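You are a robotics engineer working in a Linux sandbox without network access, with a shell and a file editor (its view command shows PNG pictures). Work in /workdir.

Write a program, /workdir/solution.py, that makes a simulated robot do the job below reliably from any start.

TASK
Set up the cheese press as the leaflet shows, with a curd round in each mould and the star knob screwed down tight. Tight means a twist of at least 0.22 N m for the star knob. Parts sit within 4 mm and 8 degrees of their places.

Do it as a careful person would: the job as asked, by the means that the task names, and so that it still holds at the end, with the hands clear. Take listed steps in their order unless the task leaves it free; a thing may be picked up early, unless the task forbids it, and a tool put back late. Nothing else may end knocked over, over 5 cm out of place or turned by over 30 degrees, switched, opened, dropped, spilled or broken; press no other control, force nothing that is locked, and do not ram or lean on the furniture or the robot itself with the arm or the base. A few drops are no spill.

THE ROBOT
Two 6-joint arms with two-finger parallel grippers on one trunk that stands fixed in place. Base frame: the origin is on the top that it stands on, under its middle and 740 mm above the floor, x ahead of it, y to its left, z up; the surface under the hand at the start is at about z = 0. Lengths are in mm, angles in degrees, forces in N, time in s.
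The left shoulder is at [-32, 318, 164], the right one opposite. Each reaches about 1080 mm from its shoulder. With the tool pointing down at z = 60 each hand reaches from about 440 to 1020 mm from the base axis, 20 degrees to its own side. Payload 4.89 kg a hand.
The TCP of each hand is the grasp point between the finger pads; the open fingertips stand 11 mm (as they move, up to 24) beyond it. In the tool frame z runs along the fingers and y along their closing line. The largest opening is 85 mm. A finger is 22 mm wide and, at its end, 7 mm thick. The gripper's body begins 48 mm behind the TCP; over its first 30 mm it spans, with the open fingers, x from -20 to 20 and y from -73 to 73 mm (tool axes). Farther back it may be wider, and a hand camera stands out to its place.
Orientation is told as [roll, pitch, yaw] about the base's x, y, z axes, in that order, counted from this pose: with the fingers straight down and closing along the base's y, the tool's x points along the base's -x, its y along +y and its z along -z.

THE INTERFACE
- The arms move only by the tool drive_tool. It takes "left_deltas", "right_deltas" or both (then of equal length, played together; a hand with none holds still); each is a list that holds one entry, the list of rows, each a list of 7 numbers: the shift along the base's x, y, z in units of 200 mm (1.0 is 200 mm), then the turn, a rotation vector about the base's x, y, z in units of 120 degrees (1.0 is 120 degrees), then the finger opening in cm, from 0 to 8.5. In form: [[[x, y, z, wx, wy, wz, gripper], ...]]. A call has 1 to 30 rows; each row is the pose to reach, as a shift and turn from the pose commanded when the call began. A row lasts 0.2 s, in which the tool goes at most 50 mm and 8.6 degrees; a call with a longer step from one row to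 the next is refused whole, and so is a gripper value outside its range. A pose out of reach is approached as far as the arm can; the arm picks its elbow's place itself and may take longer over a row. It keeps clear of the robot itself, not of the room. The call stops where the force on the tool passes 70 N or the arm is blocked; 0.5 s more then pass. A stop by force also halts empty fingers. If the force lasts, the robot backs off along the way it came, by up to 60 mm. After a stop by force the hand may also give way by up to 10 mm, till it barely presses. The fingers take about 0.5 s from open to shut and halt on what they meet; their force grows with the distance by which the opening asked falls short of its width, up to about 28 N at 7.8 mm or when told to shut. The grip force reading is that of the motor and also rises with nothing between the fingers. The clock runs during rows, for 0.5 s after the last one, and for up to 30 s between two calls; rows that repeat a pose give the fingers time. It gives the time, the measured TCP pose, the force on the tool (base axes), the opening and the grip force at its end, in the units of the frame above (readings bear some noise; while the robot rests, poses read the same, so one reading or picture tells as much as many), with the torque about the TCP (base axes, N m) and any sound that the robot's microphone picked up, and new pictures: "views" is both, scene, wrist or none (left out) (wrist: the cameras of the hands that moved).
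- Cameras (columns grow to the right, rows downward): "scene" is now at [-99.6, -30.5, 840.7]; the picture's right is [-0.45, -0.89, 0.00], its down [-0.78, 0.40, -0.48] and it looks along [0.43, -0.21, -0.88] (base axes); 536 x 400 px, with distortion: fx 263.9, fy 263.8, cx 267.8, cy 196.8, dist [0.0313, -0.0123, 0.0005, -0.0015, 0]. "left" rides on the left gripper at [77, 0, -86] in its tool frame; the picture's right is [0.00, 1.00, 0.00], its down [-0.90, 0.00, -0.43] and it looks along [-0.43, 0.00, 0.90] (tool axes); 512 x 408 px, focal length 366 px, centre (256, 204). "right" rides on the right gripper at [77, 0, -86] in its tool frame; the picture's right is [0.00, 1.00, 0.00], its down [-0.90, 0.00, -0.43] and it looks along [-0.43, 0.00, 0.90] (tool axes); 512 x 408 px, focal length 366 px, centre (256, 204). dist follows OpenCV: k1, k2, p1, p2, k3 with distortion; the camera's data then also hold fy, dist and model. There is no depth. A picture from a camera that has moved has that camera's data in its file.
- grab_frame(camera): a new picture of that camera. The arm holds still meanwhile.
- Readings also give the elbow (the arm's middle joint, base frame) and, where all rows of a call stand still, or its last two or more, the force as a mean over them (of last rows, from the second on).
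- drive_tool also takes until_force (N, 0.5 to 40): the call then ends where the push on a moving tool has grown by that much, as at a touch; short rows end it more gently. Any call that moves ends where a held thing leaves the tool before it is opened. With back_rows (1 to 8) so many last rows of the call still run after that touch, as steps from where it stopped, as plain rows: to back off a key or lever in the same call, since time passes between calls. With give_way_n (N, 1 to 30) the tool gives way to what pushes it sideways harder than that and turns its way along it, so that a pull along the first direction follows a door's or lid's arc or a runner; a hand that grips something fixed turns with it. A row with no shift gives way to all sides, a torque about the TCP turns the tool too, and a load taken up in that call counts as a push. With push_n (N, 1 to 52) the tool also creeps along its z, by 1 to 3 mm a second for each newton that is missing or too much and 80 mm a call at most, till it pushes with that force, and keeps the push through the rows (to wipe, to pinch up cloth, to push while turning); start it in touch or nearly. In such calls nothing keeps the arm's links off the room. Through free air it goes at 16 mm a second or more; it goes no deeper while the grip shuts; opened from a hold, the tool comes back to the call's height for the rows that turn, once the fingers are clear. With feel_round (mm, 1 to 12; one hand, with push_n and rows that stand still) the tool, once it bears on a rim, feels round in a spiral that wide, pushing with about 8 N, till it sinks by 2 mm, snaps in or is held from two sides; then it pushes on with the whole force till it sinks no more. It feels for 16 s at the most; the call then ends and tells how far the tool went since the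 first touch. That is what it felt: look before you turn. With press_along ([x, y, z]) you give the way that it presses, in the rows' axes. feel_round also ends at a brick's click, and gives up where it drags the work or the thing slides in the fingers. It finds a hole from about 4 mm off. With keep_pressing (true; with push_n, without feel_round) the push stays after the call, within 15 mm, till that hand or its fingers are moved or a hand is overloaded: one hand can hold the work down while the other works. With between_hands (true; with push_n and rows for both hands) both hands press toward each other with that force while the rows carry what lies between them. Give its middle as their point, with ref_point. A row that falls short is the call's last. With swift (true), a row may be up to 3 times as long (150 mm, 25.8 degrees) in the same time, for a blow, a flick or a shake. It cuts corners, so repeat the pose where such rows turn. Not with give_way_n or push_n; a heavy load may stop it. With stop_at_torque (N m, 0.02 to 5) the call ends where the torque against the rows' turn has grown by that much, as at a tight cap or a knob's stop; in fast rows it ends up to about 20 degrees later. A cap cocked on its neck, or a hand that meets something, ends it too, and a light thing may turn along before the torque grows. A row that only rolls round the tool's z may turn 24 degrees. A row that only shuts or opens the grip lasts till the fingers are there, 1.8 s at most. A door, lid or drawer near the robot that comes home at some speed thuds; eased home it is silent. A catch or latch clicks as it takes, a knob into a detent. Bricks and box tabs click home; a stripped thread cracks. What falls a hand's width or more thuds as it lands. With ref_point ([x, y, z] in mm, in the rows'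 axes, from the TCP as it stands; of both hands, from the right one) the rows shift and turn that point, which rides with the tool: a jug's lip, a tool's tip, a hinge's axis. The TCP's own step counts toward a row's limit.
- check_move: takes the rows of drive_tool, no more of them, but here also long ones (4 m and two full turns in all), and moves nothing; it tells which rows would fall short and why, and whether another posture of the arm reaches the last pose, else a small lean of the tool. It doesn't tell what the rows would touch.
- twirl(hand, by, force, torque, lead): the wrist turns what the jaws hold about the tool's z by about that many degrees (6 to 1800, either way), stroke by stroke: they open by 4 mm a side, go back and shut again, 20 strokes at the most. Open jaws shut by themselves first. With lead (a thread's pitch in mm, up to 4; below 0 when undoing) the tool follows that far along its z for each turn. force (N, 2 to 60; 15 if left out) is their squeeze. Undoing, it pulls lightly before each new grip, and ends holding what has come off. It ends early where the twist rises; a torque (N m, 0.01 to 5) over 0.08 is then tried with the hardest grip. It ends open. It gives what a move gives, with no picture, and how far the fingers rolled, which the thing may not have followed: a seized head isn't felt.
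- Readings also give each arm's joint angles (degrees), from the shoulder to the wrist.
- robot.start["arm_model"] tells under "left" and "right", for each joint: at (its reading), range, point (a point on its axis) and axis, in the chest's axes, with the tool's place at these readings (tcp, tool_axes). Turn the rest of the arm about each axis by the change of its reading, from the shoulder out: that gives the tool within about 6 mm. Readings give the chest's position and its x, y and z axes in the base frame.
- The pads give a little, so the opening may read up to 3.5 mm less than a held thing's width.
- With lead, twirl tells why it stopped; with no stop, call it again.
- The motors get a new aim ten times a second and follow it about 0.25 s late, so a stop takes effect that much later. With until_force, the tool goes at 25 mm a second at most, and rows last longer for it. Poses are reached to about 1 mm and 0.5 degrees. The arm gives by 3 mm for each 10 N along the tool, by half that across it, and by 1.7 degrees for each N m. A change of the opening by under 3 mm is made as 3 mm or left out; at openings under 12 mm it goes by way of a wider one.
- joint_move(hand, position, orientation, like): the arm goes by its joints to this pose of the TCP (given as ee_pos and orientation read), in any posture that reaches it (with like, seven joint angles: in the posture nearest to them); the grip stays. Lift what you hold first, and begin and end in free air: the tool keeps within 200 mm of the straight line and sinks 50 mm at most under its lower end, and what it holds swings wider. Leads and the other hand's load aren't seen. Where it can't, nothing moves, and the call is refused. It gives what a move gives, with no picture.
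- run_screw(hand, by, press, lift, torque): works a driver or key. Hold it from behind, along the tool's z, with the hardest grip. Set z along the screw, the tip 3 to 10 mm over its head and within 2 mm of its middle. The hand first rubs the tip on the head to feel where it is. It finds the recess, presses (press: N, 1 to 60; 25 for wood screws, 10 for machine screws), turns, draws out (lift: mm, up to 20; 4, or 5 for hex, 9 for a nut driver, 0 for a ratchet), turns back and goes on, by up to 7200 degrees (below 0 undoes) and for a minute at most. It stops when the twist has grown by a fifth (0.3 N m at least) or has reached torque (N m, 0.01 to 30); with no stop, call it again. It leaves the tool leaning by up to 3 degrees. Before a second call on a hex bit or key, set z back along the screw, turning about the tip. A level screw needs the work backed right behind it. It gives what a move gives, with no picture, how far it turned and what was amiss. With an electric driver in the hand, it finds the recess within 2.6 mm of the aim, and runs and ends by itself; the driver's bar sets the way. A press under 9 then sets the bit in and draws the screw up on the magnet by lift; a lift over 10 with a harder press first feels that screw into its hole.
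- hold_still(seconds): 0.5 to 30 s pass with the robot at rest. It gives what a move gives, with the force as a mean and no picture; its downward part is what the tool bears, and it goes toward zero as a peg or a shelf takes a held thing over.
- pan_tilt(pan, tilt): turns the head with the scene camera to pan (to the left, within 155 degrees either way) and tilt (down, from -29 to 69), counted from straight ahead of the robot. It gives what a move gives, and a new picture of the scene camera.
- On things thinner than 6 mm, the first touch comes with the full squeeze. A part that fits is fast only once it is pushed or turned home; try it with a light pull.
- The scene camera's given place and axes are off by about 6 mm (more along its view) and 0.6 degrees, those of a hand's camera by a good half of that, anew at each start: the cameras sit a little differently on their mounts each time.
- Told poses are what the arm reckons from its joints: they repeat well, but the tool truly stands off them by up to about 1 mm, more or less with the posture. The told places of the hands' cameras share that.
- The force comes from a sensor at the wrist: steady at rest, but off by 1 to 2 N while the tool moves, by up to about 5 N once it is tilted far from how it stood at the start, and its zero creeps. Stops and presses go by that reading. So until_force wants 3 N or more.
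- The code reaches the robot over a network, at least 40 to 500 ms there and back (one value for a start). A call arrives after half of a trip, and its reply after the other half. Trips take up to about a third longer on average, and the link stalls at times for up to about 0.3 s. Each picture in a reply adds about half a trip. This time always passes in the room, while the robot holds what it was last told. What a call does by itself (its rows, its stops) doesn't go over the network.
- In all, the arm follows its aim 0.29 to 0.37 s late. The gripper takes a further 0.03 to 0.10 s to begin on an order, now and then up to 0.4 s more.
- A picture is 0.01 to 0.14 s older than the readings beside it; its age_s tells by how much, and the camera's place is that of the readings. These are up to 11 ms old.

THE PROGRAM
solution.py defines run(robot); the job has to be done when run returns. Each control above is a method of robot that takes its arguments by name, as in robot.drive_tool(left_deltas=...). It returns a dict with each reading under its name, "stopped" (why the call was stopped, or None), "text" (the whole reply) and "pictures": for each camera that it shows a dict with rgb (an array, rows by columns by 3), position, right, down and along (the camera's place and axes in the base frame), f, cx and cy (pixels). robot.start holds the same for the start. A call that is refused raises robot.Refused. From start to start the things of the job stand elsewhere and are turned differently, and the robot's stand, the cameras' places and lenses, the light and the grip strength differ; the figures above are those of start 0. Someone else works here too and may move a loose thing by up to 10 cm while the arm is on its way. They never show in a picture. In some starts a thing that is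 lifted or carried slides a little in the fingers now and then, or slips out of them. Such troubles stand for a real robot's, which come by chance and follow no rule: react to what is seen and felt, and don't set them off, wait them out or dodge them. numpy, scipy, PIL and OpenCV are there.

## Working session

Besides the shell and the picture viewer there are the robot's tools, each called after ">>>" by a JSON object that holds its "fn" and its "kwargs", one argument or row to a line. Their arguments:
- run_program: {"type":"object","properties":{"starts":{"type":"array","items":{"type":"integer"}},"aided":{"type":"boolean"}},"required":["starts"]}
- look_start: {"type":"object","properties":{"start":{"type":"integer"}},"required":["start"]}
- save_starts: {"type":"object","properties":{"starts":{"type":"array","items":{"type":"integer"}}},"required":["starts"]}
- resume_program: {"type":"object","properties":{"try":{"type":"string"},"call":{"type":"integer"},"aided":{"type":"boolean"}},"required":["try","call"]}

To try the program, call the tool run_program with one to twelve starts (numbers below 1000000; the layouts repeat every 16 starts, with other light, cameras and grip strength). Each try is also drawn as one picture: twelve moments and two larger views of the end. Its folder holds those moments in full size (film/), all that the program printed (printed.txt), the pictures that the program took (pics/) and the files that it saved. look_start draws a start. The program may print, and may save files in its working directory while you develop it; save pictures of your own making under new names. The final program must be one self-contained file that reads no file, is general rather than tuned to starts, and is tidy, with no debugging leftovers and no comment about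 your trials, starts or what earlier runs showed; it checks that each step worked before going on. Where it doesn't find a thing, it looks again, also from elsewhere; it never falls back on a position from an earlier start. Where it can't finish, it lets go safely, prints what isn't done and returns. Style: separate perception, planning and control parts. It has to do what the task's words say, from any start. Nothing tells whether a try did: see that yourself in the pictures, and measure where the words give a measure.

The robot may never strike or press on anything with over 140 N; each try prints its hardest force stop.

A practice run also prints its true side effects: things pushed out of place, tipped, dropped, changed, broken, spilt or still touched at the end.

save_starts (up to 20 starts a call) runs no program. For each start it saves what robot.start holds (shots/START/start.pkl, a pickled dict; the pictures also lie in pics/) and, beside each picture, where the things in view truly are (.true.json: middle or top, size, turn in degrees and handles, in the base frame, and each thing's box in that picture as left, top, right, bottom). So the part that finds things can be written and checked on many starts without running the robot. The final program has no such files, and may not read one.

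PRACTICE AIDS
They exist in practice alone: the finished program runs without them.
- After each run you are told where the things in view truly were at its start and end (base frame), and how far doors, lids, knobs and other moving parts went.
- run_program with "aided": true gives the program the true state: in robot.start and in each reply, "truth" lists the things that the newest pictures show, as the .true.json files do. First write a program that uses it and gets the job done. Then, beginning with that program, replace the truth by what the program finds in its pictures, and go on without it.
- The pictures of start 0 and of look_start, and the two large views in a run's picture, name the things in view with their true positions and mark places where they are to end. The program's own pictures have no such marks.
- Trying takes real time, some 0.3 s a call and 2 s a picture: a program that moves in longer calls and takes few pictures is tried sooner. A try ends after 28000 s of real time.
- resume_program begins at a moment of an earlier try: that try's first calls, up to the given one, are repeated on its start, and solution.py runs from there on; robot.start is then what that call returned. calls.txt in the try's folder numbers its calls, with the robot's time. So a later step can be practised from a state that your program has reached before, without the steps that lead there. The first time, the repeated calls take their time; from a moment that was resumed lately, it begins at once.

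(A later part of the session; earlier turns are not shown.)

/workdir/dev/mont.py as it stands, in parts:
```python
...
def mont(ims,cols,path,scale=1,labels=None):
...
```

```bash
cd /workdir; cat dev/xctl.py dev/x.sh dev/cam.py dev/mont.py; cat solution.py | tail -80
```

```text
def read_pose(o,h):
    T=shift(*o[h+'_ee_pos']);T[:3,:3]=Rotation.from_euler('xyz',o[h+'_orientation'],degrees=True).as_matrix()@np.diag([-1.,1,-1]);return T
def read_q(o,h): return np.delete(np.array(o[h+'_joint angles'],float),2)
def mkrows(T0,Ts,g):
    return [[float(v) for v in np.r_[(T[:3,3]-T0[:3,3])/200,turn_between(T0,T)/120,g/10]] for T in Ts]
class X:
    def __init__(s,robot):
        s.r=robot;s.o=robot.start;s.cmd={h:read_pose(s.o,h) for h in HANDS};s.g={h:85. for h in HANDS}
    def T(s,h): return read_pose(s.o,h)
    def q(s,h): return read_q(s.o,h)
    def play(s,h,Ts,g=None,**kw):
        if g is not None: s.g[h]=g
        views=kw.pop('views',None)
        while len(Ts):
            n=min(len(Ts),30)
            while np.sum(np.linalg.norm(turn_between(np.array([s.cmd[h]]+list(Ts[:n-1])),np.array(Ts[:n])),axis=1))>170: n-=1
            k=dict(kw)
            if views and n==len(Ts): k['views']=views
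            s.o=s.r.drive_tool(**{h+'_deltas':[mkrows(s.cmd[h],Ts[:n],s.g[h])]},**k)
            s.cmd[h]=Ts[n-1];Ts=Ts[n:]
            e=np.linalg.norm(s.T(h)[:3,3]-s.cmd[h][:3,3])
            if s.o['stopped'] or e>4:
                print('  stop:',s.o['stopped'],round(e,1));s.cmd[h]=s.T(h);break
        return s.o
    def line(s,h,T,g=None,step=45,hold=0,**kw):
        T0=s.cmd[h];d=T[:3,3]-T0[:3,3];w=turn_between(T0,T)
        n=int(max(1,np.ceil(np.linalg.norm(d)/step),np.ceil(np.linalg.norm(w)/8)))
        Ts=[]
        for k in range(1,n+1):
            A=turn(*(w*k/n))@T0;A[:3,3]=T0[:3,3]+d*k/n;Ts.append(A)
        return s.play(h,Ts+[T]*hold,g,**kw)
    def joints(s,h,q,g=None,**kw):
        q0=s.q(h);Q=q0+np.linspace(0,1,400)[:,None]*(q-q0);Ts=tool_poses(h,Q)
        print('  gap',body_gaps(h,Q[::8],s.q(OTHER[h])).min().round())
        c=np.maximum(np.linalg.norm(np.diff(Ts[:,:3,3],axis=0),axis=1)/44,np.linalg.norm(turn_between(Ts[:-1],Ts[1:]),axis=1)/7.6);c=np.r_[0,np.cumsum(c)]
        n=int(np.ceil(c[-1]));idx=np.minimum(np.searchsorted(c,np.linspace(0,c[-1],n+1)[1:]-1e-9),399)
        return s.play(h,list(Ts[idx]),g,**kw)
    def to(s,h,T,g=None,**kw):
        q=joint_angles(h,T)[0];assert np.isfinite(q).all(),('unreachable',T[:3,3])
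        return s.joints(h,q,g,**kw)
    def pr(s,h,tag=''):
        o=s.o;print(tag,'t',o['time_s'],o[h+'_ee_pos'],o[h+'_orientation'],'F',o[h+'_wrist_force'],'T',o[h+'_wrist_torque'],'w',o[h+'_grip_width'],o[h+'_grasp_force'],o['stopped'] or '')
def P(x,y,z,yaw=0,tilt=0): return shift(x,y,z)@pointing_down(yaw,tilt)
def truth(x,name,near=None):
    o=x.r.grab_frame(camera='scene');c=[t for t in o['truth'] if t['name']==name]
    if near is not None: c.sort(key=lambda t:np.hypot(t['centre'][0]-near[0],t['centre'][1]-near[1]))
    if not c: print('no',name);return None
    t=c[0];print('   truth',name,t['centre'],t['yaw'],t['tilt'],t['foot_top_z']);return t
#!/bin/bash
# usage: x.sh < body ; builds an experiment solution
cd /workdir; cat dev/src/00_head.py dev/src/20_kin.py dev/xctl.py - > solution.py
import json,cv2,numpy as np
class Cam:
        d=json.load(open(path.replace('.png','.json')));s.img=cv2.imread(path)
        s.p=np.array(d['position']);s.R=np.array([d['right'],d['down'],d['along']]);s.f=d['f'];s.c=np.array([d['cx'],d['cy']])
    def proj(s,P):
        q=(np.asarray(P,float)-s.p)@s.R.T
        return q[...,:2]/q[...,2:]*s.f+s.c
    def ray(s,uv):
        uv=np.asarray(uv,float);q=np.concatenate([(uv-s.c)/s.f,np.ones(uv.shape[:-1]+(1,))],-1);return q@s.R
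    def onz(s,uv,z):
        r=s.ray(uv);return s.p+r*((z-s.p[2])/r[...,2:])
    def plane(s,o,ex,ey,hw,hh,res,grid=10):
        x=np.arange(-hw,hw+1e-6,1/res);y=np.arange(hh,-hh-1e-6,-1/res);X,Y=np.meshgrid(x,y)
        P=np.array(o,float)+X[...,None]*np.array(ex,float)+Y[...,None]*np.array(ey,float)
        uv=(s.proj(P)-0.5).astype(np.float32)
        im=cv2.remap(s.img,uv[...,0],uv[...,1],cv2.INTER_CUBIC)
        im=np.clip(255*(im/255.)**0.7,0,255).astype(np.uint8)
        if grid:
            o2=im.copy()
            for g in np.arange(-(hw//grid)*grid,hw+1,grid): cv2.line(o2,(int(round((g+hw)*res)),0),(int(round((g+hw)*res)),im.shape[0]),(0,0,255) if g==0 else (0,255,255),1)
            for g in np.arange(-(hh//grid)*grid,hh+1,grid): cv2.line(o2,(0,int(round((hh-g)*res))),(im.shape[1],int(round((hh-g)*res))),(0,0,255) if g==0 else (0,255,255),1)
            im=cv2.addWeighted(im,.7,o2,.3,0)
        return im
    def top(s,c,yaw,hw,hh,res,grid=10):
        a=np.radians(yaw);return s.plane(c,[np.cos(a),np.sin(a),0],[-np.sin(a),np.cos(a),0],hw,hh,res,grid)
    def side(s,c,hw,hh,res,grid=10):
        d=np.array(c,float)-s.p;d[2]=0;d/=np.linalg.norm(d)
        return s.plane(c,[d[1],-d[0],0],[0,0,1],hw,hh,res,grid)
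import sys,cv2,numpy as np
def mont(ims,cols,path,scale=1,labels=None):
    h=max(i.shape[0] for i in ims);w=max(i.shape[1] for i in ims)
    rows=(len(ims)+cols-1)//cols
    M=np.zeros((rows*h,cols*w,3),np.uint8)
    for k,i in enumerate(ims):
        if i.ndim==2: i=np.dstack([i]*3)
        r,c=divmod(k,cols); M[r*h:r*h+i.shape[0],c*w:c*w+i.shape[1]]=i
        if labels: cv2.putText(M,str(labels[k]),(c*w+4,r*h+16),0,0.55,(0,255,255),2)
    if scale!=1: M=cv2.resize(M,None,fx=scale,fy=scale,interpolation=cv2.INTER_CUBIC if scale>1 else cv2.INTER_AREA)
    cv2.imwrite(path,M)
if __name__=='__main__':
    out=sys.argv[1];cols=int(sys.argv[2]);sc=float(sys.argv[3])
    mont([cv2.imread(p) for p in sys.argv[4:]],cols,out,sc,['/'.join(p.split('/')[-3:]).replace('/pics','').replace('.png','') for p in sys.argv[4:]])
    def play(s,h,Ts,g=None,**kw):
        if g is not None: s.g[h]=g
        views=kw.pop('views',None)
        while len(Ts):
            n=min(len(Ts),30)
            while np.sum(np.linalg.norm(turn_between(np.array([s.cmd[h]]+list(Ts[:n-1])),np.array(Ts[:n])),axis=1))>170: n-=1
            k=dict(kw)
            if views and n==len(Ts): k['views']=views
            s.o=s.r.drive_tool(**{h+'_deltas':[mkrows(s.cmd[h],Ts[:n],s.g[h])]},**k)
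            s.cmd[h]=Ts[n-1];Ts=Ts[n:]
            e=np.linalg.norm(s.T(h)[:3,3]-s.cmd[h][:3,3])
            if s.o['stopped'] or e>4:
                print('  stop:',s.o['stopped'],round(e,1));s.cmd[h]=s.T(h);break
        return s.o
    def line(s,h,T,g=None,step=45,hold=0,**kw):
        T0=s.cmd[h];d=T[:3,3]-T0[:3,3];w=turn_between(T0,T)
        n=int(max(1,np.ceil(np.linalg.norm(d)/step),np.ceil(np.linalg.norm(w)/8)))
        Ts=[]
        for k in range(1,n+1):
            A=turn(*(w*k/n))@T0;A[:3,3]=T0[:3,3]+d*k/n;Ts.append(A)
        return s.play(h,Ts+[T]*hold,g,**kw)
    def joints(s,h,q,g=None,**kw):
        q0=s.q(h);Q=q0+np.linspace(0,1,400)[:,None]*(q-q0);Ts=tool_poses(h,Q)
        print('  gap',body_gaps(h,Q[::8],s.q(OTHER[h])).min().round())
        c=np.maximum(np.linalg.norm(np.diff(Ts[:,:3,3],axis=0),axis=1)/44,np.linalg.norm(turn_between(Ts[:-1],Ts[1:]),axis=1)/7.6);c=np.r_[0,np.cumsum(c)]
        n=int(np.ceil(c[-1]));idx=np.minimum(np.searchsorted(c,np.linspace(0,c[-1],n+1)[1:]-1e-9),399)
        return s.play(h,list(Ts[idx]),g,**kw)
    def to(s,h,T,g=None,**kw):
        q=joint_angles(h,T)[0];assert np.isfinite(q).all(),('unreachable',T[:3,3])
        return s.joints(h,q,g,**kw)
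    def pr(s,h,tag=''):
        o=s.o;print(tag,'t',o['time_s'],o[h+'_ee_pos'],o[h+'_orientation'],'F',o[h+'_wrist_force'],'T',o[h+'_wrist_torque'],'w',o[h+'_grip_width'],o[h+'_grasp_force'],o['stopped'] or '')
def P(x,y,z,yaw=0,tilt=0): return shift(x,y,z)@pointing_down(yaw,tilt)
def truth(x,name,near=None):
    o=x.r.grab_frame(camera='scene');c=[t for t in o['truth'] if t['name']==name]
    if near is not None: c.sort(key=lambda t:np.hypot(t['centre'][0]-near[0],t['centre'][1]-near[1]))
    if not c: print('no',name);return None
    t=c[0];print('   truth',name,t['centre'],t['yaw'],t['tilt'],t['foot_top_z']);return t
import re,pickle
def probe(x,h,T):
    o=x.r.check_move(**{h+'_deltas':[mkrows(x.cmd[h],[T],x.g[h])]})
    return dict(h=h,T0=x.cmd[h],T=T,q0=x.q(h),qo=x.q(OTHER[h]),text=o['text'],g=x.g[h])
def run(robot):
    x=X(robot);h='left'
    x.line('left',shift(z=60)@x.T('left'))
    t=truth(x,'drip pan')
    for k in range(2):
        c=np.array(t['centre'][:2]);a=np.radians(t['yaw']);e=c+98.75*np.array([np.cos(a),np.sin(a)]);y=t['yaw']+90
        x.to(h,P(*e,130,y),g=14)
        x.line(h,P(*e,50,y));x.pr(h)
        x.line(h,P(*e,29,y),until_force=5,step=4,views='wrist');x.pr(h)
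        t2=truth(x,'drip pan')
        if t2['centre']==t['centre']: break
        t=t2;x.line(h,P(*e,130,y))
    x.line(h,x.cmd[h],g=0,hold=2);x.pr(h,'closed')
    x.line(h,P(*e,41,y),step=5,hold=3,views='wrist');x.pr(h)
    x.line(h,P(*e,120,y),step=15,hold=3,views='wrist');x.pr(h)
    x.o=robot.hold_still(seconds=3);x.pr(h)
    truth(x,'drip pan')
    x.line(h,P(*e,240,y),step=45,hold=3,views='wrist');x.pr(h)
    x.line(h,P(*e,240,y-40),step=45,hold=3,views='wrist');x.pr(h)
    x.line(h,P(*e,240,y),step=45,hold=3,views='wrist');x.pr(h)
    truth(x,'drip pan')
    x.line(h,P(*e,55,y));x.line(h,P(*e,29,y),until_force=8,step=4);x.line(h,x.cmd[h],g=14,hold=2);x.line(h,P(*e,330,y),g=14)
    x.to(h,P(400,300,330,0),g=60)
    rng=np.random.default_rng(1);out=[]
    h='right';x.line(h,shift(z=60)@x.T(h))
    for yaw in (90,0,170):
        x.to(h,P(200,-150,330,yaw),g=60)
        for k in range(30):
            T=P(*rng.uniform([-80,-60,20],[60,40,200]),yaw+rng.uniform(-50,20),rng.uniform(-15,15));out.append(probe(x,h,T))
        for k in range(30):
            T=P(*rng.uniform([0,-480,20],[150,-250,250]),yaw+rng.uniform(-50,20),rng.uniform(-15,15));out.append(probe(x,h,T))
    x.to(h,P(380,-420,330,0),g=60)
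    h='left'
    for yaw in (-90,0):
        x.to(h,P(350,0,330,yaw),g=60)
        for k in range(30):
            T=P(*rng.uniform([0,-500,20],[350,-250,350]),yaw+rng.uniform(-50,50),rng.uniform(-15,15));out.append(probe(x,h,T))
    pickle.dump(out,open('probe.pkl','wb'))
```

```bash
cd /workdir; python3 dev/mont.py view/all_scene_a.png 3 1 shots/{0,1,2,3,4,5}/pics/000_scene.png 2>&1 | tail -3; ls shots/0 shots/0/pics; cat shots/0/pics/*scene*.true.json | head -c 3000
```

```text
shots/0:
pics
start.pkl

shots/0/pics:
000_left.json
000_left.png
000_left.true.json
000_right.json
000_right.png
000_right.true.json
000_scene.json
000_scene.png
000_scene.true.json
{"time_s": 0.0, "things": [{"name": "drip pan", "centre": [60.0, -118.0, 12.0], "size": [200.0, 92.0, 24.0], "yaw": 53.0, "tilt": 0, "foot_top_z": [0.0, 24.0], "box": [234, 254, 303, 297]}, {"name": "cheese mould", "centre": [268.0, -57.0, 28.0], "size": [58.0, 58.0, 56.0], "yaw": -157.0, "tilt": 0, "foot_top_z": [0.0, 56.0], "box": [214, 213, 234, 236]}, {"name": "curd round", "centre": [384.0, -526.0, 29.0], "size": [48.0, 48.0, 46.0], "yaw": -169.0, "tilt": 0, "foot_top_z": [6.0, 52.0]}, {"name": "wooden follower", "centre": [420.0, -155.0, 26.0], "size": [50.0, 50.0, 52.0], "yaw": 22.0, "tilt": 0, "foot_top_z": [0.0, 52.0], "box": [227, 174, 241, 189]}, {"name": "cheese mould", "centre": [303.0, 35.0, 28.0], "size": [58.0, 58.0, 56.0], "yaw": 138.0, "tilt": 0, "foot_top_z": [0.0, 56.0], "box": [183, 216, 204, 239]}, {"name": "curd round", "centre": [690.0, -471.0, 23.0], "size": [48.0, 48.0, 46.0], "yaw": 179.0, "tilt": 0, "foot_top_z": [0.0, 46.0], "box": [270, 97, 282, 112]}, {"name": "wooden follower", "centre": [597.0, -561.0, 26.0], "size": [50.0, 50.0, 52.0], "yaw": 71.0, "tilt": 0, "foot_top_z": [0.0,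 52.0]}, {"name": "press bar", "centre": [358.0, -102.0, 8.0], "size": [160.0, 34.0, 16.0], "yaw": 38.0, "tilt": 0, "foot_top_z": [0.0, 16.0], "box": [205, 188, 249, 214]}, {"name": "press spring", "centre": [362.0, -217.0, 15.0], "size": [20.0, 19.0, 30.0], "yaw": -99.0, "tilt": 0, "foot_top_z": [0.0, 30.0], "box": [252, 181, 258, 190]}, {"name": "thrust washer", "centre": [436.0, -573.0, 11.0], "size": [28.0, 28.0, 9.0], "yaw": -108.0, "tilt": 0, "foot_top_z": [6.0, 15.0]}, {"name": "star knob", "centre": [465.0, -336.0, 11.0], "size": [51.0, 45.0, 22.0], "yaw": -60.0, "tilt": 0, "foot_top_z": [0.0, 22.0], "box": [265, 149, 278, 160]}, {"name": "cheese slate", "centre": [399.0, -516.0, 3.0], "size": [170.0, 80.0, 6.0], "yaw": -40.0, "tilt": 0, "foot_top_z": [0.0, 6.0]}, {"name": "leaflet", "centre": [705.0, -54.0, 133.0], "size": [420.0, 193.0, 265.0], "yaw": -45.0, "tilt": 0, "foot_top_z": [0.0, 265.0], "box": [106, 42, 225, 187]}, {"name": "drying board", "centre": [561.0, -376.0, 14.0], "size": [180.0, 70.0, 28.0], "yaw": -35.0, "tilt": 0, "foot_top_z": [0.0, 28.0], "box": [258, 118, 281, 153]}, {"name": "press base", "centre": [271.0, -294.0, 91.0], "size": [250.0, 130.0, 181.0], "yaw": -45.0, "tilt": 0, "foot_top_z": [0.0, 181.0], "box": [257, 164, 303, 235]}]}
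```

View /workdir/start0/pics/000_scene.png

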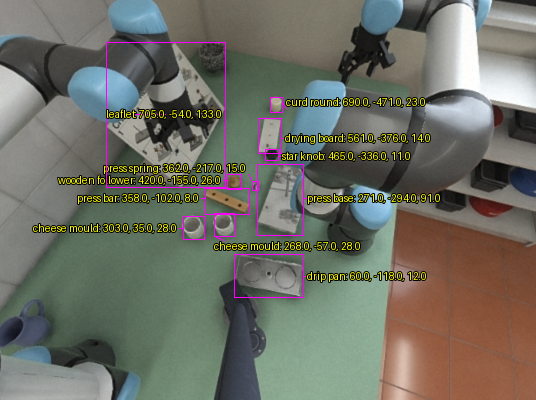

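```bash
cd /workdir; python3 - <<'E'
import pickle,sys,cv2,numpy as np
sys.path.insert(0,'dev')
from mont import mont
ims=[]
for s in range(16):
    o=pickle.load(open(f'shots/{s}/start.pkl','rb'))
    ims.append(o['pictures']['scene']['rgb'][...,::-1].copy())
mont(ims[:9],3,'view/all_scene_a.png',1,list(range(9)))
mont(ims[9:],3,'view/all_scene_b.png',1,list(range(9,16)))
print(o.keys()); print({k:v for k,v in o['pictures']['scene'].items() if k!='rgb'})
E
ls runs; ls runs/007*/pics runs/008*/pics
```

```text
dict_keys(['stopped', 'text', 'time_s', 'left_ee_pos', 'left_orientation', 'left_wrist_force', 'left_wrist_torque', 'left_grip_width', 'left_grasp_force', 'left_joint angles', 'left_elbow', 'right_ee_pos', 'right_orientation', 'right_wrist_force', 'right_wrist_torque', 'right_grip_width', 'right_grasp_force', 'right_joint angles', 'right_elbow', 'chest position', 'chest axes', 'head pan, tilt', 'pictures', 'arm_model'])
{'position': array([-99.8, -19. , 836.5]), 'right': array([-0.301 , -0.9536,  0.    ]), 'down': array([-0.865 ,  0.273 , -0.4211]), 'along': array([ 0.4016, -0.1267, -0.907 ]), 'f': 238.8, 'cx': 267.8, 'cy': 196.8, 'fy': 238.7, 'dist': array([ 0.0313, -0.0123,  0.0005, -0.0015,  0.    ]), 'model': 'radial', 'age_s': 0.104}
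002_start8
003_start8
004_start8
005_start8
006_start8
007_start8
008_start8
runs/007_start8/pics:
000_left.json
000_left.png
000_right.json
000_right.png
000_scene.json
000_scene.png
005_scene.json
005_scene.png
007_scene.json
007_scene.png
009_scene.json
009_scene.png
013_left.json
013_left.png
015_left.json
015_left.png
018_left.json
018_left.png
019_left.json
019_left.png
022_scene.json
022_scene.png
023_left.json
023_left.png
024_left.json
024_left.png
026_left.json
026_left.png
027_scene.json
027_scene.png

runs/008_start8/pics:
000_left.json
000_left.png
000_right.json
000_right.png
000_scene.json
000_scene.png
002_scene.json
002_scene.png
006_left.json
006_left.png
007_scene.json
007_scene.png
009_left.json
009_left.png
010_left.json
010_left.png
013_scene.json
013_scene.png
014_left.json
014_left.png
015_left.json
015_left.png
017_left.json
017_left.png
018_scene.json
018_scene.png
```

View /workdir/view/all_scene_a.png

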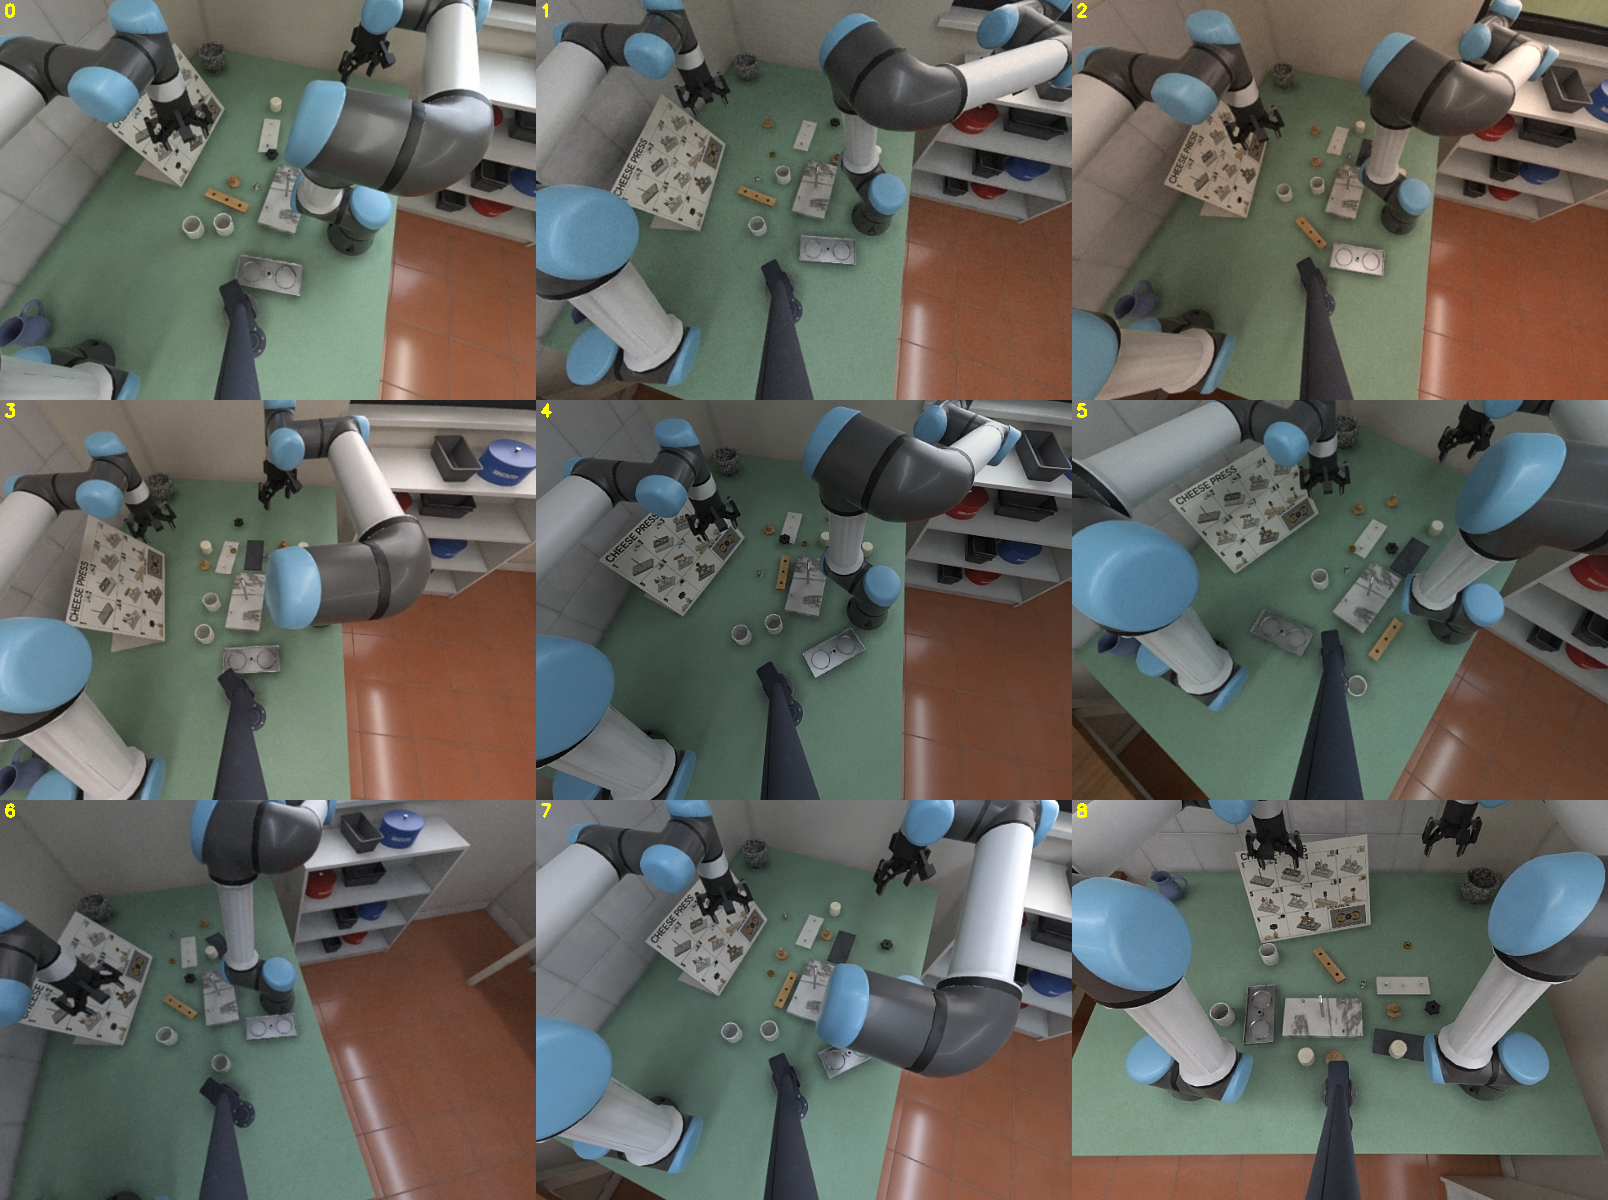

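View /workdir/view/all_scene_b.png

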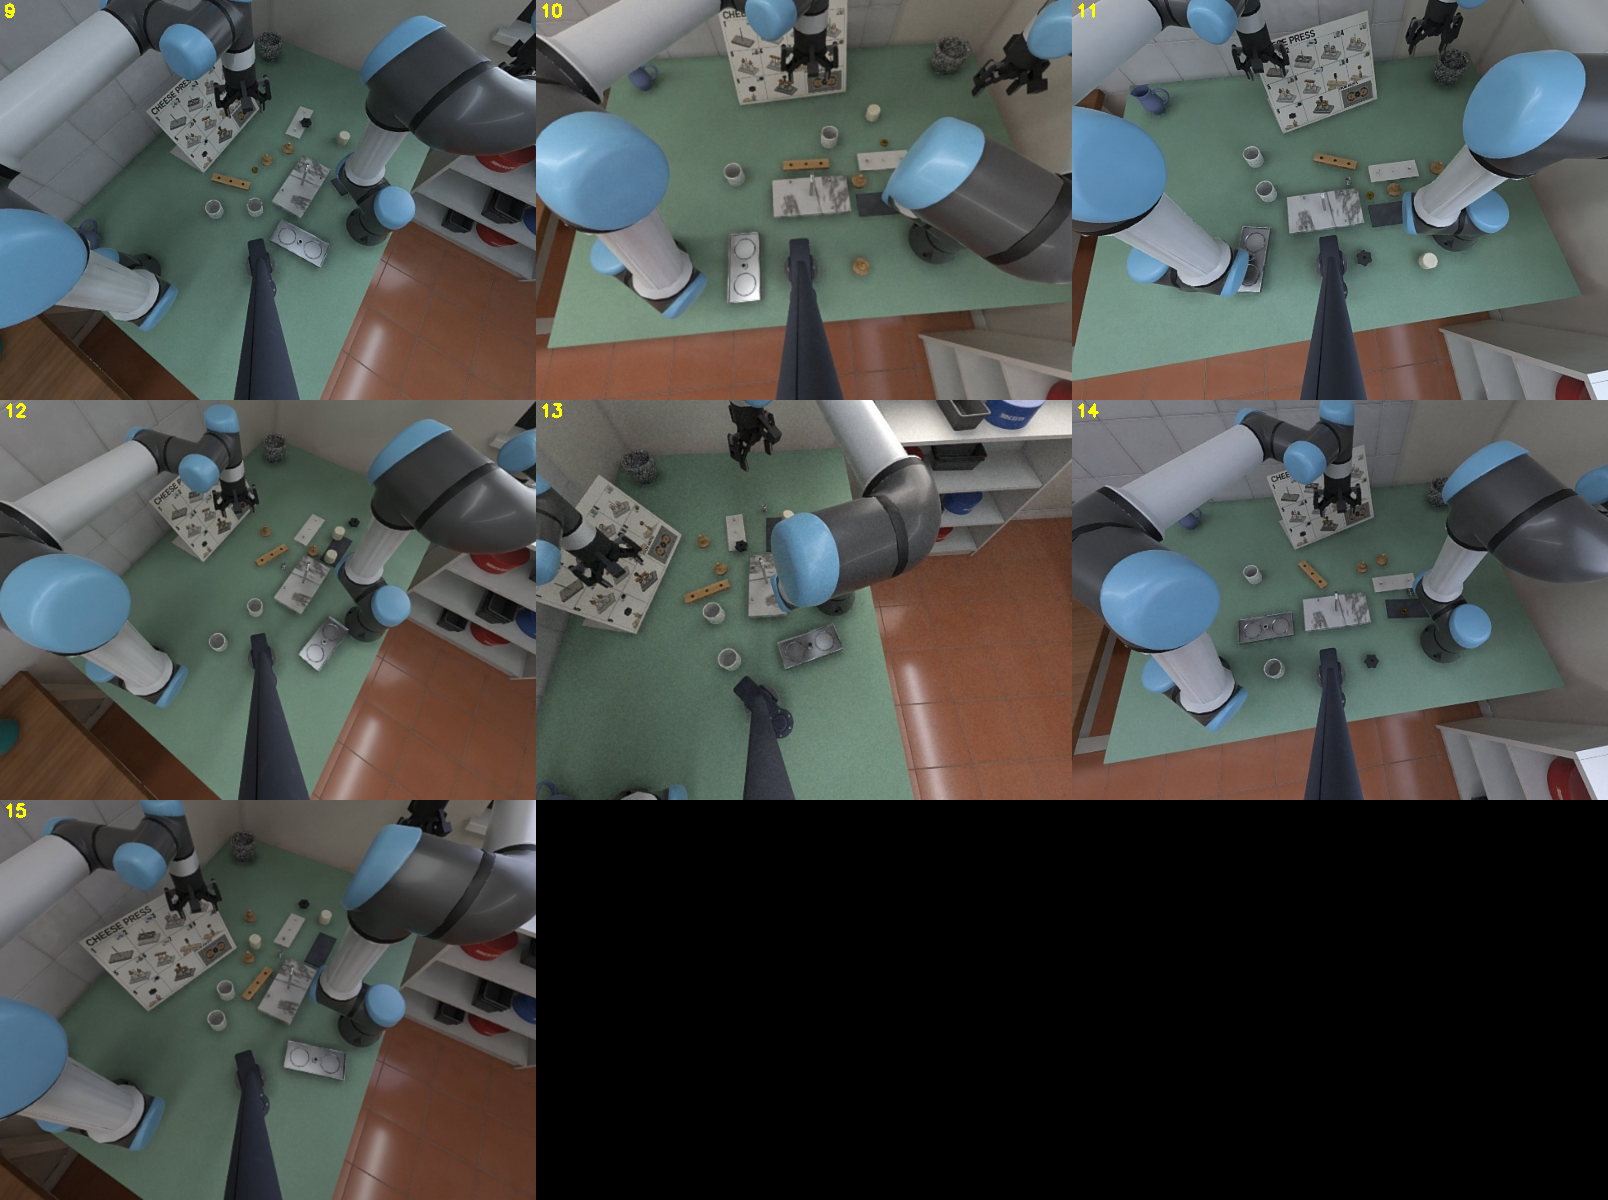

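```bash
cd /workdir; ls runs/00[2-6]*/pics/*left.png runs/00[2-6]*/pics/*right.png | wc -l; python3 dev/mont.py view/w.png 3 1 $(ls runs/003*/pics/*left.png runs/003*/pics/*right.png| sed -n '3,11p'); ls view | head -50
```

```text
53
a.png
all_scene_a.png
all_scene_b.png
b.png
w.png
```

View /workdir/view/w.png

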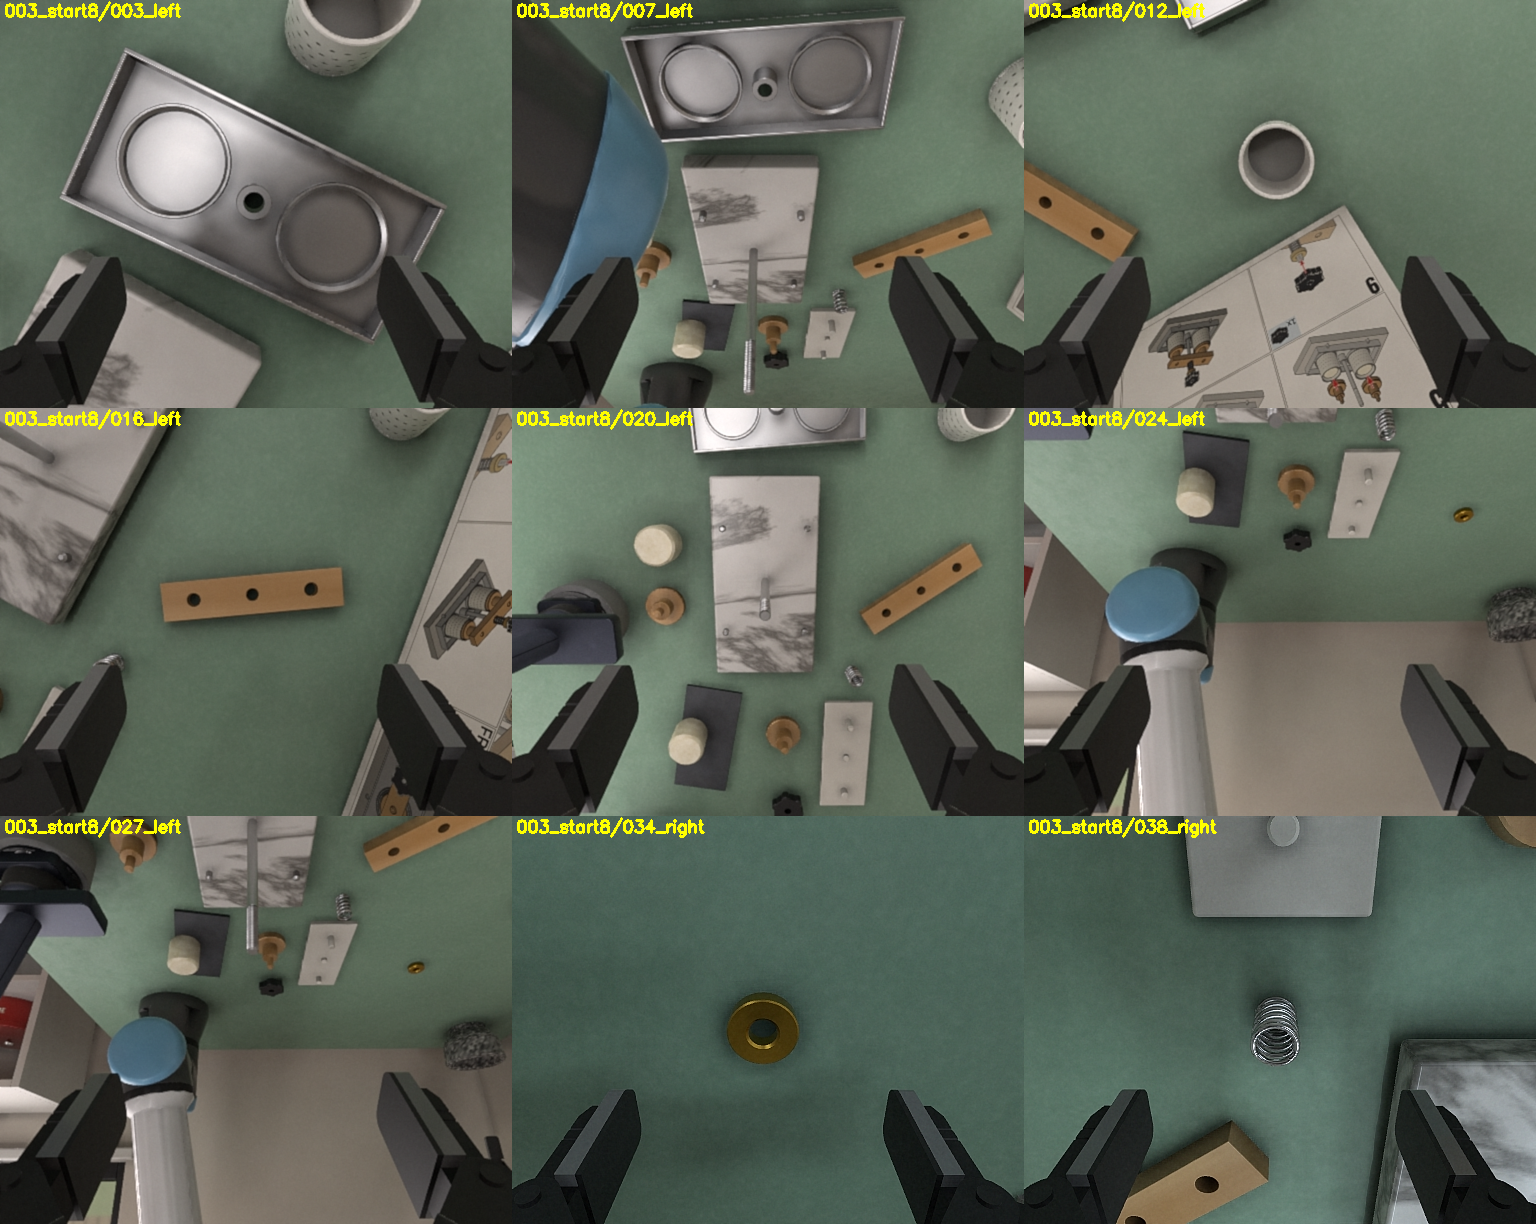

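```bash
cd /workdir; cat > dev/layouts.py <<'E'
import json,glob,numpy as np
KIND={'drip pan':'pan','cheese mould':'mould','curd round':'curd','wooden follower':'follower','press bar':'bar','press spring':'spring','thrust washer':'washer','star knob':'knob','cheese slate':'slate','leaflet':'leaflet','drying board':'board','press base':'base'}
def merge(lists):
    out=[]
    for l in lists:
        for t in l:
            if not any(t['name']==u['name'] and np.hypot(t['centre'][0]-u['centre'][0],t['centre'][1]-u['centre'][1])<8 for u in out): out.append(t)
    return out
def layout(s):
    return merge([json.load(open(f))['things'] for f in sorted(glob.glob(f'/workdir/shots/{s}/pics/*.true.json'))])
if __name__=='__main__':
    for s in range(16):
        L=layout(s);print(s,len(L),' '.join(f"{KIND.get(t['name'],t['name'])}({t['centre'][0]:.0f},{t['centre'][1]:.0f},z{t['foot_top_z'][0]:.0f},{t['yaw']:.0f}{',T%d'%t['tilt'] if t['tilt'] else ''})" for t in sorted(L,key=lambda t:t['name'])))
E
python3 dev/layouts.py; cat runs/008_start8/calls.txt | head -30; ls runs/008_start8
```

```text
0 15 mould(268,-57,z0,-157) mould(303,35,z0,138) slate(399,-516,z0,-40) curd(384,-526,z6,-169) curd(690,-471,z0,179) pan(60,-118,z0,53) board(561,-376,z0,-35) leaflet(705,-54,z0,-45) bar(358,-102,z0,38) base(271,-294,z0,-45) spring(362,-217,z0,-99) knob(465,-336,z0,-60) washer(436,-573,z6,-108) follower(420,-155,z0,22) follower(597,-561,z0,71)
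1 12 mould(386,-204,z0,121) mould(230,-20,z0,175) slate(313,-550,z0,-39) curd(296,-609,z-1,-36,T10) pan(32,-204,z0,-123) leaflet(558,143,z0,-33) bar(358,-68,z0,-142) spring(429,-102,z0,-50) knob(541,-562,z0,-142) washer(522,-216,z0,44) follower(357,-455,z0,-46) follower(695,-275,z0,32)
2 14 mould(348,-186,z0,25) mould(384,-47,z0,151) slate(411,-490,z0,-45) curd(558,-535,z0,84) curd(222,-542,z0,122) pan(-3,-179,z0,52) leaflet(592,103,z0,-32) bar(178,-69,z0,-167) base(271,-294,z0,-45) spring(432,-396,z0,-169) knob(381,-449,z6,2) washer(440,-540,z6,-142) follower(478,-243,z0,-68) follower(658,-325,z0,-148)
3 14 mould(347,-108,z0,-162) mould(251,-17,z0,33) slate(444,-392,z0,-42) curd(316,-572,z0,-156) curd(604,-240,z0,176) pan(71,-96,z0,53) board(510,-289,z0,-48) leaflet(567,105,z0,-27) base(272,-223,z0,-45) spring(400,-428,z-4,137,T90) knob(644,-449,z0,92) washer(518,-328,z8,-144) follower(534,-185,z0,-33) follower(392,-523,z0,79)
4 14 mould(197,-98,z0,-13) mould(225,15,z0,166) slate(277,-535,z0,-54) curd(415,-482,z0,100) curd(273,-589,z6,14) pan(2,-222,z0,-95) board(568,-399,z0,-45) leaflet(609,33,z0,-60) bar(378,-244,z0,-39) base(272,-294,z0,-45) spring(424,-160,z0,-94) knob(513,-333,z8,140) washer(458,-399,z0,71) follower(606,-307,z0,175)
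5 14 mould(-94,-59,z0,120) mould(286,9,z0,53) slate(340,-349,z0,-45) curd(441,-474,z0,105) pan(115,160,z0,-124) board(449,-207,z0,-42) leaflet(567,206,z0,-56) bar(38,-184,z0,-47) base(201,-153,z0,-45) spring(316,-94,z0,80) knob(383,-284,z0,-162) washer(407,-132,z8,156) follower(610,-339,z0,-63) follower(594,-190,z0,176)
6 12 mould(322,-46,z0,-60) mould(85,-79,z0,178) curd(440,-448,z-2,11,T10) curd(451,-642,z0,105) pan(13,-299,z0,38) leaflet(643,-59,z0,-59) bar(378,-166,z0,-179) base(272,-294,z0,-45) spring(682,-437,z0,81) knob(436,-291,z0,27) washer(576,-320,z0,-162) follower(603,-582,z0,-12)
7 14 mould(228,116,z0,-71) mould(180,-7,z0,-169) slate(411,-420,z0,-45) curd(603,-480,z0,175) pan(0,-229,z0,-89) board(547,-330,z0,-45) leaflet(614,39,z0,-47) bar(317,-124,z0,-45) base(271,-224,z0,-45) spring(667,-261,z0,-22) knob(340,-594,z0,49) washer(415,-94,z0,-81) follower(480,-168,z0,90) follower(493,-384,z0,-46)
8 14 mould(238,366,z0,82) mould(467,245,z0,-91) curd(125,-177,z6,-91) curd(105,95,z0,159) pan(248,253,z0,4) board(354,-220,z0,-90) leaflet(672,103,z0,-78) mortar(769,-545,z0,-20) bar(436,36,z0,-145) spring(357,-85,z0,29) knob(268,-306,z0,-139) washer(525,-255,z0,8) follower(102,14,z0,-83) follower(260,-179,z0,-89)
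9 12 mould(213,-22,z0,42) mould(238,131,z0,-41) curd(453,-460,z0,-140) pan(50,-157,z0,49) leaflet(637,80,z0,-45) bar(352,54,z0,62) base(271,-224,z0,-45) spring(379,-550,z0,-110) knob(571,-326,z8,9) washer(389,-53,z0,56) follower(461,-217,z0,-70) follower(422,-111,z0,70)
10 12 mould(451,-135,z0,-152) mould(327,200,z0,-83) slate(194,-288,z0,-90) curd(547,-311,z0,-106) pan(25,169,z0,-179) board(354,-320,z0,-90) leaflet(754,-12,z0,-85) bar(355,-44,z0,-91) base(234,-50,z0,-90) washer(426,-337,z0,5) follower(279,-220,z0,-90) follower(-4,-181,z0,55)
11 13 mould(276,191,z0,-52) mould(422,233,z0,58) curd(-31,-301,z0,-179) pan(60,251,z0,169) board(304,-270,z0,-90) leaflet(680,-50,z0,-73) mortar(719,-595,z0,-20) bar(372,-62,z0,68) spring(284,-97,z0,84) knob(7,-105,z0,59) washer(221,-167,z0,95) follower(292,-432,z0,59) follower(229,-255,z0,-90)
12 13 mould(88,149,z0,-132) mould(198,-9,z0,-93) curd(368,-372,z6,-48) curd(481,-445,z6,91) pan(16,-240,z0,128) board(547,-330,z0,-45) leaflet(682,102,z0,-45) bar(438,-124,z0,-67) base(271,-224,z0,-45) spring(372,-161,z0,59) knob(538,-545,z0,74) follower(423,-312,z0,-45) follower(573,-121,z0,172)
13 14 mould(322,-92,z0,39) mould(165,-21,z0,-100) slate(413,-488,z0,-46) curd(382,-501,z6,-137) curd(417,-565,z-3,-10,T13) pan(5,-223,z0,60) board(540,-385,z0,-38) leaflet(666,-4,z0,-58) bar(415,-133,z0,-114) base(271,-294,z0,-45) spring(535,-548,z0,-156) knob(460,-346,z8,63) follower(452,-227,z0,-55) follower(597,-266,z0,31)
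14 12 mould(437,268,z0,53) mould(49,187,z0,-79) pan(206,220,z0,-88) board(333,-311,z0,-90) leaflet(723,-71,z0,-70) bar(417,26,z0,34) base(234,-50,z0,-90) spring(276,-362,z-4,91,T90) knob(28,-148,z0,-158) washer(199,-315,z6,29) follower(449,-284,z0,-44) follower(422,-190,z0,86)
15 14 mould(329,3,z0,-68) mould(223,59,z0,-157) slate(411,-420,z0,-45) curd(517,-164,z0,54) curd(553,-495,z0,119) pan(-4,-222,z0,-119) board(547,-330,z0,-45) leaflet(520,146,z0,-64) bar(333,-121,z0,128) base(271,-224,z0,-45) spring(436,-246,z0,-178) knob(662,-438,z0,-176) follower(458,-118,z0,44) follower(665,-182,z0,145)
1 1.3 s drive_tool
2 1.7 s grab_frame
3 5.7 s drive_tool
4 7.1 s drive_tool
5 9.6 s drive_tool
6 10.3 s grab_frame
7 12.4 s drive_tool
8 14.7 s drive_tool
9 17.8 s drive_tool
10 22.0 s hold_still
11 22.5 s grab_frame
12 25.0 s drive_tool
13 27.9 s drive_tool
14 30.8 s drive_tool
15 31.5 s grab_frame
16 33.8 s drive_tool
17 36.3 s drive_tool
18 38.6 s drive_tool
19 41.1 s drive_tool
20 44.8 s drive_tool
21 46.2 s drive_tool
22 49.7 s drive_tool
23 50.2 s check_move
24 50.7 s check_move
25 51.1 s check_move
26 51.6 s check_move
27 52.1 s check_move
28 52.6 s check_move
29 53.0 s check_move
30 53.5 s check_move
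calls.txt
film
film.png
pics
printed.txt
probe.pkl
solution.py
```

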